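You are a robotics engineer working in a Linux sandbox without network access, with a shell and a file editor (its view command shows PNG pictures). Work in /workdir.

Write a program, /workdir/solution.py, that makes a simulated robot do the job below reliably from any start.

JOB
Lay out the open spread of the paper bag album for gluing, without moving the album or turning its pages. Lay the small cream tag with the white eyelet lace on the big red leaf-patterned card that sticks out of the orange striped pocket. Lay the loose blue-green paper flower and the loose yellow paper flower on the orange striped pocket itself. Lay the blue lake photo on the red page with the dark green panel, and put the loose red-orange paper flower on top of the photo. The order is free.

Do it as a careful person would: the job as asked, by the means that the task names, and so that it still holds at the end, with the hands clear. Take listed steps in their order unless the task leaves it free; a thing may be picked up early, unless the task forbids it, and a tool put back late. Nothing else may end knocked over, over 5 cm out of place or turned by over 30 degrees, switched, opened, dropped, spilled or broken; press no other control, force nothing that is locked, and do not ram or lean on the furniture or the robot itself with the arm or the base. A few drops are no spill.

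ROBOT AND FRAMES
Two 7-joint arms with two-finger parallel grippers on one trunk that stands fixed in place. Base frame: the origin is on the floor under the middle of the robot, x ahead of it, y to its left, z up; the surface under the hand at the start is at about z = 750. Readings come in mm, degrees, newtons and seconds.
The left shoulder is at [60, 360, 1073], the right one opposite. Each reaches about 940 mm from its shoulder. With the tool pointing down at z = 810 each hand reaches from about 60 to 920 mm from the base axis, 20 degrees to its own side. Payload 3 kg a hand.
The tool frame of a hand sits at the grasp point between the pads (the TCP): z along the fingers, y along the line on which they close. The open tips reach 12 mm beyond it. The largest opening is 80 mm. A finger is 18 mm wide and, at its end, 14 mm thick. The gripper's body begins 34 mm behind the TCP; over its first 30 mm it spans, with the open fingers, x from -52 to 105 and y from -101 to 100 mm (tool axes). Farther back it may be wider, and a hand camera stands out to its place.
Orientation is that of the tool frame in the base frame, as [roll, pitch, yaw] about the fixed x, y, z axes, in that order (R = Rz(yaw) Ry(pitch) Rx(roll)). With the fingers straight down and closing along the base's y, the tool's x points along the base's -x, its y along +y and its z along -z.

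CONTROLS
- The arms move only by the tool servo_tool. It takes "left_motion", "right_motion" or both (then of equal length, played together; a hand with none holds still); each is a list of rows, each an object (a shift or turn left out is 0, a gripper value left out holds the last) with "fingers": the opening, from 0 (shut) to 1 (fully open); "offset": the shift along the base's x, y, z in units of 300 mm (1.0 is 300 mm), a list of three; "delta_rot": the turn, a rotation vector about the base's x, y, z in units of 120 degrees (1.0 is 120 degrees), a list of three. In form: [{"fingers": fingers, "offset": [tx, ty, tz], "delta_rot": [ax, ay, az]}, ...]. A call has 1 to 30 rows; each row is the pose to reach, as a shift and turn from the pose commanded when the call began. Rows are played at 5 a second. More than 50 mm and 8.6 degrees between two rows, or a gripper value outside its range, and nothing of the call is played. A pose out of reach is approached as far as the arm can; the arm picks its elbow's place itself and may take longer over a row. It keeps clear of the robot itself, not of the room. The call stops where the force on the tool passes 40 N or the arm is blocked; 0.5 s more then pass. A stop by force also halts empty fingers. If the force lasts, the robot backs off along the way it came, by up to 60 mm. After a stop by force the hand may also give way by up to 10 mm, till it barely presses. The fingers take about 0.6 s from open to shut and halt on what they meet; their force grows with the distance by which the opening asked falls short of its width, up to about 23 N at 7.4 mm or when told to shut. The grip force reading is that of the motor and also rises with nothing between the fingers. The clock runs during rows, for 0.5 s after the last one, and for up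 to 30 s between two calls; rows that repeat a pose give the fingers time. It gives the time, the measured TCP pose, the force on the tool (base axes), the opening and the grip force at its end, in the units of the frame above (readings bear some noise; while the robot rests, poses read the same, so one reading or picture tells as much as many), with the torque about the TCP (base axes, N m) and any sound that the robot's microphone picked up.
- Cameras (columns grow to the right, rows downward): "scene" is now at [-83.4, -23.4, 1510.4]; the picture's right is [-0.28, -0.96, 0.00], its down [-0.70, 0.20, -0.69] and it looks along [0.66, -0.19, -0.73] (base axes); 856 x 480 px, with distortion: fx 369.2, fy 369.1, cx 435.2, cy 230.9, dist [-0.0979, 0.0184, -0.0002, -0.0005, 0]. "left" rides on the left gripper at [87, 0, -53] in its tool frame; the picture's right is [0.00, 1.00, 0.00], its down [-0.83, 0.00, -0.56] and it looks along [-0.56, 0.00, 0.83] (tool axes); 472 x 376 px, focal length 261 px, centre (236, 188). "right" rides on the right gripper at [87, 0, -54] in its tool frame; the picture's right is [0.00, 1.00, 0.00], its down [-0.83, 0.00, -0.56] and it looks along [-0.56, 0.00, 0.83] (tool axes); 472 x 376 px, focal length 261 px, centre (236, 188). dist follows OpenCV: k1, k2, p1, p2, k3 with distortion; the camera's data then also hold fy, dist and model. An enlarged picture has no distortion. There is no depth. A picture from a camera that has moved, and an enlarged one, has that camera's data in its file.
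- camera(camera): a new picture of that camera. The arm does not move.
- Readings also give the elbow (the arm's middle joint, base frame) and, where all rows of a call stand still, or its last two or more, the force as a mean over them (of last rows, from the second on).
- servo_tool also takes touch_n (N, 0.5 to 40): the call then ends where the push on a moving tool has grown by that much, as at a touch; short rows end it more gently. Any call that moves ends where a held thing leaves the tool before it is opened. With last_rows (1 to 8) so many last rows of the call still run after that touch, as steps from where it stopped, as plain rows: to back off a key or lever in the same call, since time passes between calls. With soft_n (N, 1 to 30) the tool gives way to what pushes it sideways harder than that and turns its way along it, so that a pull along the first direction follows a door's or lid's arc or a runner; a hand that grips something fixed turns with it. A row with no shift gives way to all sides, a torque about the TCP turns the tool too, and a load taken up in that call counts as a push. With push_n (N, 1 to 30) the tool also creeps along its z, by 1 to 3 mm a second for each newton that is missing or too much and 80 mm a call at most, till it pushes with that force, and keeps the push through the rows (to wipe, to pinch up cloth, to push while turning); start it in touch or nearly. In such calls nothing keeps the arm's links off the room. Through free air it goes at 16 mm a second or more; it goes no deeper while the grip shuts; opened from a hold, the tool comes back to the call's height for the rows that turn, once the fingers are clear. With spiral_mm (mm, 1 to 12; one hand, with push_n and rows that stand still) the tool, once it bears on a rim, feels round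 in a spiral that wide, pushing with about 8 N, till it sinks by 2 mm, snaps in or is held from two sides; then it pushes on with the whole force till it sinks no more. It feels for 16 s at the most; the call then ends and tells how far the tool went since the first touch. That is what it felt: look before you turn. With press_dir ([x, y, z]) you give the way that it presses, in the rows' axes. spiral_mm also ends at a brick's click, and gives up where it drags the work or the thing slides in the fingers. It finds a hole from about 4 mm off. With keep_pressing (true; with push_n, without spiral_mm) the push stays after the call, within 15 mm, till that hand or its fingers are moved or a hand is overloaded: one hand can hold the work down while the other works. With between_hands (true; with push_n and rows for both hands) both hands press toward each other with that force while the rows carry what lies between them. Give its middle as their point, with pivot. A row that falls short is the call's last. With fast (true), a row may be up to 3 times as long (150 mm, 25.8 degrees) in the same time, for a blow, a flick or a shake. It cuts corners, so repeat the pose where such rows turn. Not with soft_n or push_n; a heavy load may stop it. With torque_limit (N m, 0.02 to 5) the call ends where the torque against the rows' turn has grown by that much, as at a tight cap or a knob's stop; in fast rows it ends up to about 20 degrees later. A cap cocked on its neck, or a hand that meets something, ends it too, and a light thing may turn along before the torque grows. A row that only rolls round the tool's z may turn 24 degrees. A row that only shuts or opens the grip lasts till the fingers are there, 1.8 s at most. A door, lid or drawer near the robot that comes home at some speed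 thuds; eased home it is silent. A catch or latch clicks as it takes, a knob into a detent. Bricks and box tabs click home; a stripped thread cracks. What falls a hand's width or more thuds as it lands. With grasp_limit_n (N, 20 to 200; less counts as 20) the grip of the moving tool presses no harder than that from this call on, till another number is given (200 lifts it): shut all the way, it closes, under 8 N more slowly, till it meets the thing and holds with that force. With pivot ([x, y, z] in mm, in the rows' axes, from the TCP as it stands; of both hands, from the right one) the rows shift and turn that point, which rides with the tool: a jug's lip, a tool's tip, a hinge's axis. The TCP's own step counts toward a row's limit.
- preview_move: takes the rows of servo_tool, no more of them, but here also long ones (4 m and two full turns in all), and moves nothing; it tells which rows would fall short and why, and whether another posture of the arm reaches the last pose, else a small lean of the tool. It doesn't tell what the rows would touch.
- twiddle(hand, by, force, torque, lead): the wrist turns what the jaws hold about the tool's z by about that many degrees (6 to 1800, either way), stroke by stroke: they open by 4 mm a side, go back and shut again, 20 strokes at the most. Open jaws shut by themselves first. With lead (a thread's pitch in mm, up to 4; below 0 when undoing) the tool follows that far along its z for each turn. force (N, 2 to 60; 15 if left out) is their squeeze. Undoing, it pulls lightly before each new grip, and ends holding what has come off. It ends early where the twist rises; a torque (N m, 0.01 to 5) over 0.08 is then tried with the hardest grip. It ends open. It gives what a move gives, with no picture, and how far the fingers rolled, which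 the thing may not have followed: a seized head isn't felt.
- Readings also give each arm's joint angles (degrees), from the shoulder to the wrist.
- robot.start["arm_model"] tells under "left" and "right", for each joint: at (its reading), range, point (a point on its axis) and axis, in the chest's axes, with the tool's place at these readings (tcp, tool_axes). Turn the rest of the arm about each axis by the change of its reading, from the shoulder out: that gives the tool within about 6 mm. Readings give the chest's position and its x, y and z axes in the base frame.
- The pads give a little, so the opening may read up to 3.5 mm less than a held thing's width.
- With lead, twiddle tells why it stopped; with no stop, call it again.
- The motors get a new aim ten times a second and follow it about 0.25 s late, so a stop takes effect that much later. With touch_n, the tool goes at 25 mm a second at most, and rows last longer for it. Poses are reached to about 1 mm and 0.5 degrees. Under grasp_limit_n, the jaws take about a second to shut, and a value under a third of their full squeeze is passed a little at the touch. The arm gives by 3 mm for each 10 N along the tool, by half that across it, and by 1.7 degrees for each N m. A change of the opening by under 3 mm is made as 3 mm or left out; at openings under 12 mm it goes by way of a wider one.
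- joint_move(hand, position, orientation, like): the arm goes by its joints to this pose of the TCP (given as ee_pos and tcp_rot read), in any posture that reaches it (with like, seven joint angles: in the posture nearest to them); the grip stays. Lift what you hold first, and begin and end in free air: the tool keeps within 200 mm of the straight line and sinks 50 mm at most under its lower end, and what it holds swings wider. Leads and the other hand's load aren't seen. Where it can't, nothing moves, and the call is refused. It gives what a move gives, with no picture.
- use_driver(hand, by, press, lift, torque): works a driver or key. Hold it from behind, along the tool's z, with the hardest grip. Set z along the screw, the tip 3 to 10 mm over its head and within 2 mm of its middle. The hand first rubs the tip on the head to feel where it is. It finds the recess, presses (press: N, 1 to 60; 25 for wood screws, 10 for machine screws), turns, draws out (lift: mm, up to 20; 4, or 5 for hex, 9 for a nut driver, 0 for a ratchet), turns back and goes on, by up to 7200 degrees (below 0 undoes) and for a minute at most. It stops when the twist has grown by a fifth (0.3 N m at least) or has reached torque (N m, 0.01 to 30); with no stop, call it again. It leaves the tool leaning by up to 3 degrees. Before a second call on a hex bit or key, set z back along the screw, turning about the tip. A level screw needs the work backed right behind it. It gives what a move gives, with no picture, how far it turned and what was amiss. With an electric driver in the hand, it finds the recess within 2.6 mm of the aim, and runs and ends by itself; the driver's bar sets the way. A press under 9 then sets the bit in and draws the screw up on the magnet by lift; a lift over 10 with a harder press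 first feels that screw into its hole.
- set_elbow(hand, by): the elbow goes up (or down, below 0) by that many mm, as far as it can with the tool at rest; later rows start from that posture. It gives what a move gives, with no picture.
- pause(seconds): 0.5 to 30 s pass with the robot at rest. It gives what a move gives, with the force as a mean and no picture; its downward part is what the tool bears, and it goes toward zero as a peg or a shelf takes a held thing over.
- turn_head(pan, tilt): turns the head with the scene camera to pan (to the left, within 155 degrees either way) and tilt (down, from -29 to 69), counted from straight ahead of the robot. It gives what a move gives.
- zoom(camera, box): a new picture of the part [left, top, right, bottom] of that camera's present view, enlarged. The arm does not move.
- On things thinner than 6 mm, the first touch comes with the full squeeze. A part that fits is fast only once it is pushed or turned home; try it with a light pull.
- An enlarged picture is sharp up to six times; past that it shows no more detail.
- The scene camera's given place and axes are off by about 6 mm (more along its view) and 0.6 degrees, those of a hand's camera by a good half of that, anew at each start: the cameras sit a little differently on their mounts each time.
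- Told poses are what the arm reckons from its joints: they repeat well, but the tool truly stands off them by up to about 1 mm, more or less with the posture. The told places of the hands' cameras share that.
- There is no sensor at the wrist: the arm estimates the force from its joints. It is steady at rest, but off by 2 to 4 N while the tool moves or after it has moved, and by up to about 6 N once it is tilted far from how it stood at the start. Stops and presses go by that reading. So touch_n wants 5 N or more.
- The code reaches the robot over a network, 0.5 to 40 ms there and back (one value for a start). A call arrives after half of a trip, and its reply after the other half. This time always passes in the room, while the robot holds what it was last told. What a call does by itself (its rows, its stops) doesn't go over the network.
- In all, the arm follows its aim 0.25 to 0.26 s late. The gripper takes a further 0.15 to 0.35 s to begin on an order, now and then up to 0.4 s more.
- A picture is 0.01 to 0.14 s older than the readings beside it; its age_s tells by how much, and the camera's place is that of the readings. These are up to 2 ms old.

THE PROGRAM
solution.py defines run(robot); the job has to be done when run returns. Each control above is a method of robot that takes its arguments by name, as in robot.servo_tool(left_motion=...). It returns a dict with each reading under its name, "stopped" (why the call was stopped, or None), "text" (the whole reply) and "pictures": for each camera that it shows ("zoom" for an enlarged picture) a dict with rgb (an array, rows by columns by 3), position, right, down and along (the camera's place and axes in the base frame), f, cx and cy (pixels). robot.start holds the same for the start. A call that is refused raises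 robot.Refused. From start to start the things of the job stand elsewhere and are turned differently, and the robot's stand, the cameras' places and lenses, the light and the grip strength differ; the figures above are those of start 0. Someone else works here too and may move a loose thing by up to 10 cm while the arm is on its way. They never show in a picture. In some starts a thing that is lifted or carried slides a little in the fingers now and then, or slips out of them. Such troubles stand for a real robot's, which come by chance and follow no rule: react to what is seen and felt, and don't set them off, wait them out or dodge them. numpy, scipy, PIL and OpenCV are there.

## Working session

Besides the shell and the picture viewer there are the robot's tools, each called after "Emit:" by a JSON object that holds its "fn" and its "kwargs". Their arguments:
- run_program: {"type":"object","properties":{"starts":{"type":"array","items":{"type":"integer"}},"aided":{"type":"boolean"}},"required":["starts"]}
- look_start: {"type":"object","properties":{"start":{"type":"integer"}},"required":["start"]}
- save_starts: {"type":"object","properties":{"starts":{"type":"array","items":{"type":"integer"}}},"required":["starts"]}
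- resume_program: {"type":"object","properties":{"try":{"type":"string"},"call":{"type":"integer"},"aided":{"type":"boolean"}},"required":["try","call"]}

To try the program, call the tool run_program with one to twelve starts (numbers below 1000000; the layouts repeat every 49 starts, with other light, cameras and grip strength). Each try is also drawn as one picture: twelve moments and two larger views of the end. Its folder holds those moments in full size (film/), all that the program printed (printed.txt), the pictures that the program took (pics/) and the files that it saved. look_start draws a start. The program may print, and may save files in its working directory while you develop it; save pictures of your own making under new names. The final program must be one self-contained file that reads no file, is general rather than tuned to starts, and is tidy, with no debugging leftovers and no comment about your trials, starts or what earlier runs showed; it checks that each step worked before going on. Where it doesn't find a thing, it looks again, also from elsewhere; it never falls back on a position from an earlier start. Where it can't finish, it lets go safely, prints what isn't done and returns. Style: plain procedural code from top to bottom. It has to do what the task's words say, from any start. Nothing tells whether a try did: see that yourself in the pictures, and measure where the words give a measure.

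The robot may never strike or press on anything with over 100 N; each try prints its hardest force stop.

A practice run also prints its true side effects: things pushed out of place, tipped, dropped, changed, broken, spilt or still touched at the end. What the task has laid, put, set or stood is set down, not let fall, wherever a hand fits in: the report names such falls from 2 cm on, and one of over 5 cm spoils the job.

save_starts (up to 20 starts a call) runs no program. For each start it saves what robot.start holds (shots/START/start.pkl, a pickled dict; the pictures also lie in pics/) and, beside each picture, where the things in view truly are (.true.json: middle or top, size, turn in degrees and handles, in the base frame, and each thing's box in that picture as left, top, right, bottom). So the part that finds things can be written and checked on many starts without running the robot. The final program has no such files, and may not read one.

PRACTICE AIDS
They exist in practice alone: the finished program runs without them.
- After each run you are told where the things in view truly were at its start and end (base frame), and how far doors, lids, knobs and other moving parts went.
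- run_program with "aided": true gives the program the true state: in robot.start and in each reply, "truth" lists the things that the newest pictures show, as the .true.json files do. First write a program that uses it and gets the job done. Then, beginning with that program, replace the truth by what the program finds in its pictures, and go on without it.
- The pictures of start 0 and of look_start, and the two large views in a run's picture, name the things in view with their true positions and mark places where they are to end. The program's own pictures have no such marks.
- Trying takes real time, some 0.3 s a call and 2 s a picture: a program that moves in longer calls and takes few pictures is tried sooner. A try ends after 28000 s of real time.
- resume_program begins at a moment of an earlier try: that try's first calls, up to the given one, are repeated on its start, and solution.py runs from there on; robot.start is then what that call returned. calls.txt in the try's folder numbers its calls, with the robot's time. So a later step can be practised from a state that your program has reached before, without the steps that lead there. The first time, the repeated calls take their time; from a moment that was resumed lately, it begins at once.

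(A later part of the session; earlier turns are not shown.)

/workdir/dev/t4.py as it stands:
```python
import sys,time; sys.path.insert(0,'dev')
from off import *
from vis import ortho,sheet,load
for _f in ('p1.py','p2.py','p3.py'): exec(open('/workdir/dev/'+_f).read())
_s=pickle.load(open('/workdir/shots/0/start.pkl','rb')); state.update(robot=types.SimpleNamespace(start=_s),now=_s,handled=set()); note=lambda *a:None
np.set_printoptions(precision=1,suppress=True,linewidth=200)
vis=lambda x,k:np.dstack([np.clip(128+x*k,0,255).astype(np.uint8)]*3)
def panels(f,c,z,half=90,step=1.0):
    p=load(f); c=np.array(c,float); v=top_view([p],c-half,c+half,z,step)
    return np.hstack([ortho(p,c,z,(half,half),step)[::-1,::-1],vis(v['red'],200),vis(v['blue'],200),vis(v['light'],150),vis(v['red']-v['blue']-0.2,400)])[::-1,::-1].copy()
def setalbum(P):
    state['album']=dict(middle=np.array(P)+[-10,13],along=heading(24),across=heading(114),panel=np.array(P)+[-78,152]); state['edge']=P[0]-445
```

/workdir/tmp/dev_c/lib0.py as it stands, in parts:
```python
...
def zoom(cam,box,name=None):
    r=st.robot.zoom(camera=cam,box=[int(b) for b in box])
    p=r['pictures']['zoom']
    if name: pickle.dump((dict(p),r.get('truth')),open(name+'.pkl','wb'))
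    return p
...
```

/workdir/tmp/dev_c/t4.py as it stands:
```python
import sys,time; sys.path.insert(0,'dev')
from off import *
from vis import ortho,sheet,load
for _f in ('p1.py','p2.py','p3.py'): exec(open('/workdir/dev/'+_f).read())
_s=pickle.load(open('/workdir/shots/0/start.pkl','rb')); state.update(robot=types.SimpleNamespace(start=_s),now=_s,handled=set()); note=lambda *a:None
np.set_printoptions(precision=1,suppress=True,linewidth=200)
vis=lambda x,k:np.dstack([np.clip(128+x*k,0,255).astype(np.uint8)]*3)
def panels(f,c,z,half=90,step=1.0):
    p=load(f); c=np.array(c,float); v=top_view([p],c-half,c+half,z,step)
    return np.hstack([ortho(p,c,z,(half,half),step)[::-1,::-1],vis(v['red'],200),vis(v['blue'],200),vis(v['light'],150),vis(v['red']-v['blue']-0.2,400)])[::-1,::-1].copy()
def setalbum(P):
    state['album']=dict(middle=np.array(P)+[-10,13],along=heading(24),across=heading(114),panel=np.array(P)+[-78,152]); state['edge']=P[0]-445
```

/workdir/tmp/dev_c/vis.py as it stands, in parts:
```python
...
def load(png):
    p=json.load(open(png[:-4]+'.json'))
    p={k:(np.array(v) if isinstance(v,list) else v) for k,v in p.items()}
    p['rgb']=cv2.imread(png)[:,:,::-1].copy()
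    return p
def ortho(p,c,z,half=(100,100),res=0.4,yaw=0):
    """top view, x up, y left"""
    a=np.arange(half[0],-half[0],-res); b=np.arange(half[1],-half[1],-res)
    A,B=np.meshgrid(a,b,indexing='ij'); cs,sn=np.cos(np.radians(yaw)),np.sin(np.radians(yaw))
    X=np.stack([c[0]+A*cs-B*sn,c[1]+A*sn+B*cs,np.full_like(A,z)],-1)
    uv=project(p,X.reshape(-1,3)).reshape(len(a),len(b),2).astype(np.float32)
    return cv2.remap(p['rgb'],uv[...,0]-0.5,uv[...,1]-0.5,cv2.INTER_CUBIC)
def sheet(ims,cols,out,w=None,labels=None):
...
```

View /workdir/tmp/s.png

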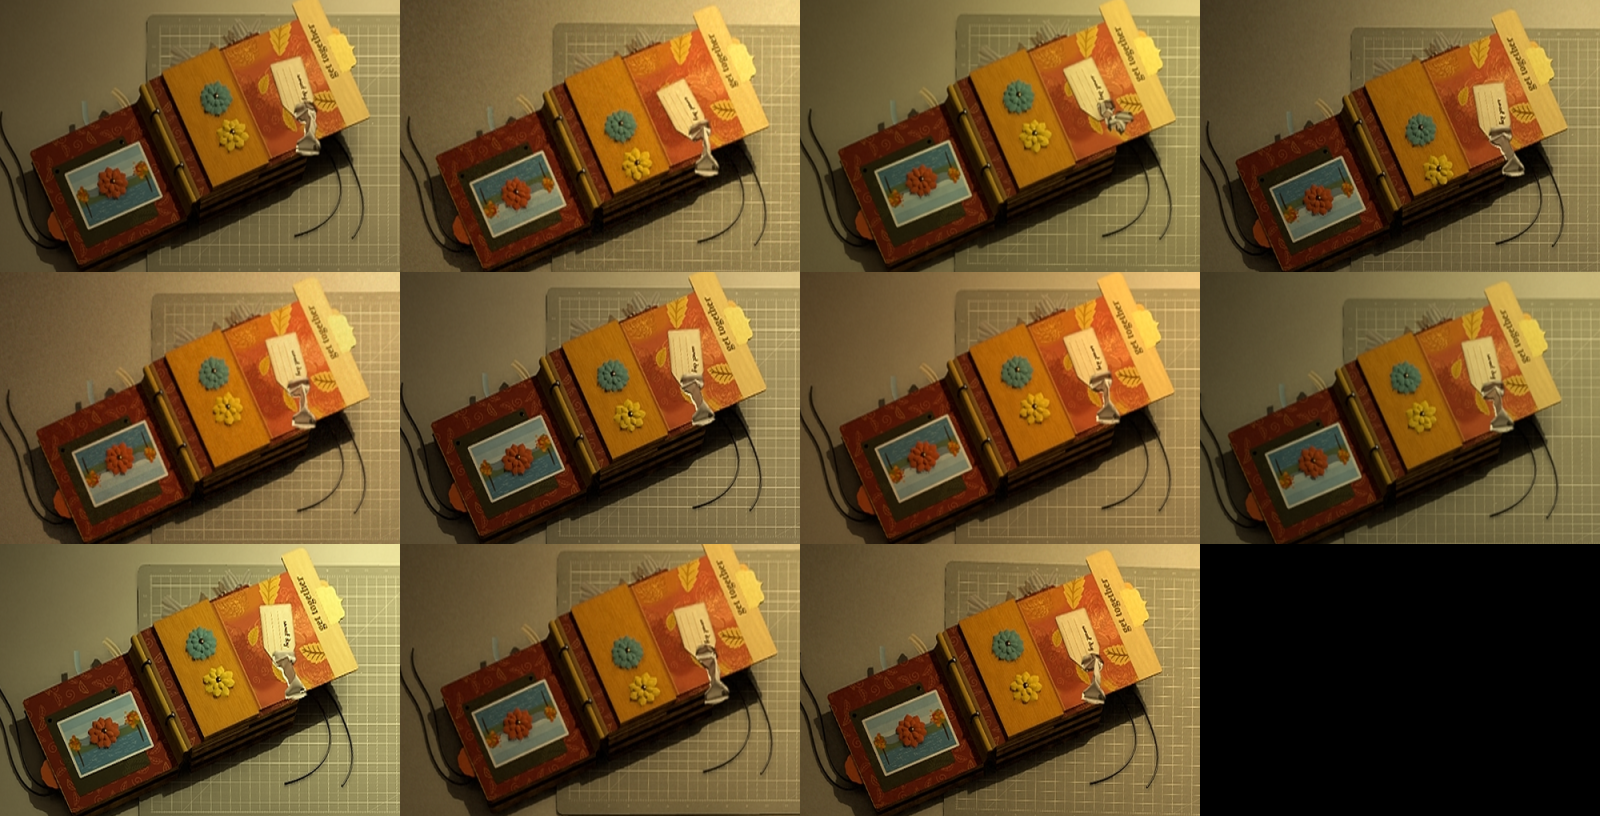

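```bash
cd /workdir && cat > tmp/c387.py <<'E'
exec(open('/workdir/dev/t4.py').read())
import glob
ims=[]
for s,t in ((387,(873,-108)),(380,(836,-101)),(381,(871,-113))):
    f=sorted(glob.glob(f'runs/*_start{s}/pics/*zoom.png'))[-1]
    ims.append(ortho(load(f),np.array(t)+[-20.,0],786,(90,90),0.35).copy())
sheet(ims,3,"tmp/s2.png",500)
E
python3 tmp/c387.py; awk '{print}' runs/055_start360/calls.txt | sed -n 60,125p | tr '\n' ';'; ls runs/055_start360/pics | grep png | tr '\n' ' '
```

```text
60 101.3 s joint_move;61 101.3 s zoom;62 101.3 s zoom;63 101.3 s zoom;64 104.8 s joint_move;65 104.8 s camera;66 110.7 s joint_move;67 110.7 s camera;68 112.0 s servo_tool;69 112.0 s camera;70 113.0 s servo_tool;71 118.2 s servo_tool;72 119.1 s servo_tool;73 125.6 s servo_tool;74 132.1 s servo_tool;75 133.8 s servo_tool;76 135.5 s servo_tool;77 138.3 s joint_move;78 138.3 s zoom;79 138.3 s zoom;80 138.3 s zoom;81 141.8 s joint_move;82 141.8 s camera;83 145.7 s joint_move;84 145.7 s camera;85 147.1 s servo_tool;86 147.1 s camera;87 148.0 s servo_tool;88 153.2 s servo_tool;89 154.1 s servo_tool;90 160.6 s servo_tool;91 162.5 s servo_tool;92 163.6 s servo_tool;93 164.9 s servo_tool;94 164.9 s camera;95 168.2 s servo_tool;96 168.2 s camera;97 169.2 s servo_tool;98 174.9 s servo_tool;99 175.8 s servo_tool;100 179.5 s servo_tool;101 180.6 s servo_tool;102 181.9 s servo_tool;103 181.9 s camera;104 183.2 s servo_tool;105 183.2 s camera;106 184.2 s servo_tool;107 190.2 s servo_tool;108 191.1 s servo_tool;109 192.6 s servo_tool;110 193.7 s servo_tool;111 195.0 s servo_tool;112 195.0 s camera;113 197.7 s joint_move;114 199.9 s servo_tool;115 204.7 s servo_tool;116 208.8 s servo_tool;117 212.9 s servo_tool;118 214.0 s servo_tool;119 215.3 s servo_tool;120 215.3 s camera;121 217.2 s servo_tool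;122 219.9 s set_elbow;123 225.4 s servo_tool;124 226.6 s servo_tool;125 231.2 s servo_tool;000_left.png 000_right.png 000_scene.png 005_scene.png 006_zoom.png 007_zoom.png 008_zoom.png 010_right.png 014_left.png 017_left.png 021_right.png 023_right.png 026_zoom.png 027_zoom.png 028_zoom.png 030_right.png 033_right.png 051_zoom.png 052_zoom.png 053_zoom.png 056_right.png 058_right.png 075_zoom.png 076_zoom.png 077_zoom.png 080_left.png 083_left.png 085_left.png 097_zoom.png 098_zoom.png 099_zoom.png 102_left.png 104_left.png 106_left.png 116_left.png 118_left.png 126_left.png 128_left.png 137_left.png 146_left.png 162_zoom.png 163_zoom.png 164_zoom.png 166_left.png 168_left.png 184_zoom.png 185_zoom.png 186_zoom.png 188_right.png 190_right.png 205_zoom.png 206_zoom.png 207_zoom.png 
```

View /workdir/tmp/s2.png

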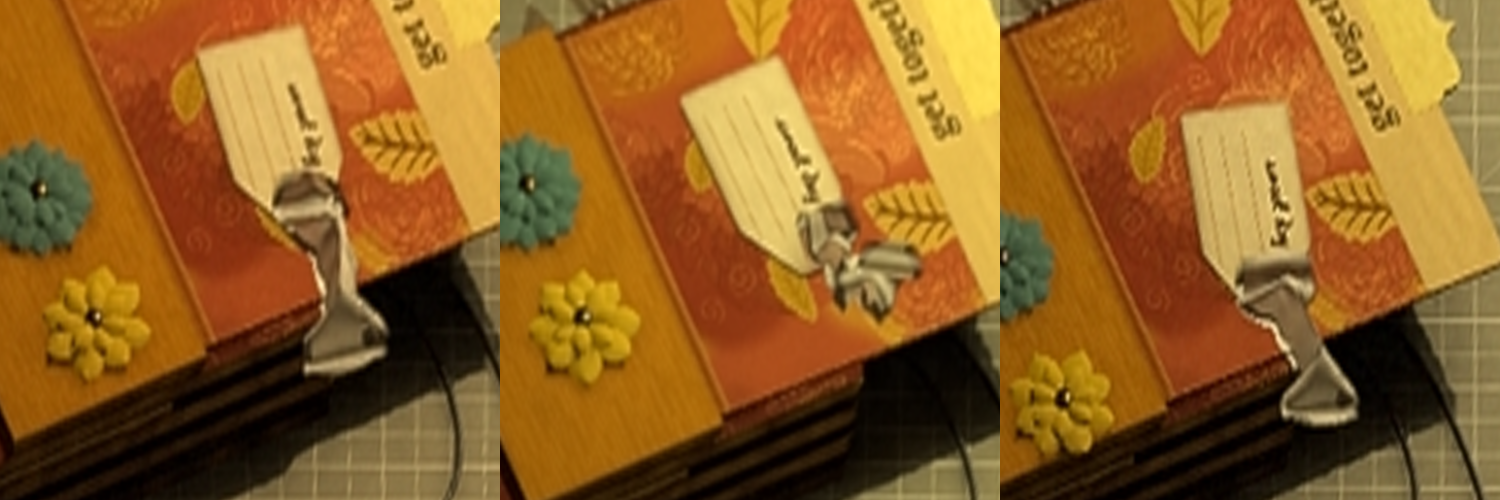

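```bash
cd /workdir && cat > tmp/c360.py <<'E'
exec(open('/workdir/dev/t4.py').read())
ims=[]
for n in ('075_zoom','083_left','085_left','097_zoom'):
    ims.append(ortho(load(f'runs/055_start360/pics/{n}.png'),np.array([480.,250]),751,(260,300),1.2).copy())
sheet(ims,4,"tmp/s3.png",400)
E
python3 tmp/c360.py
```

```text
(no output)
```

View /workdir/tmp/s3.png

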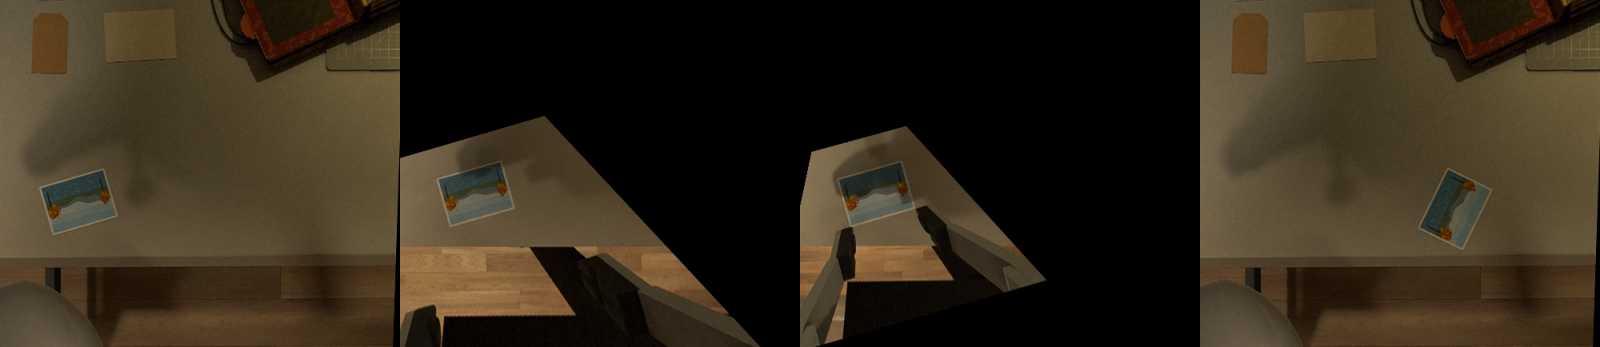

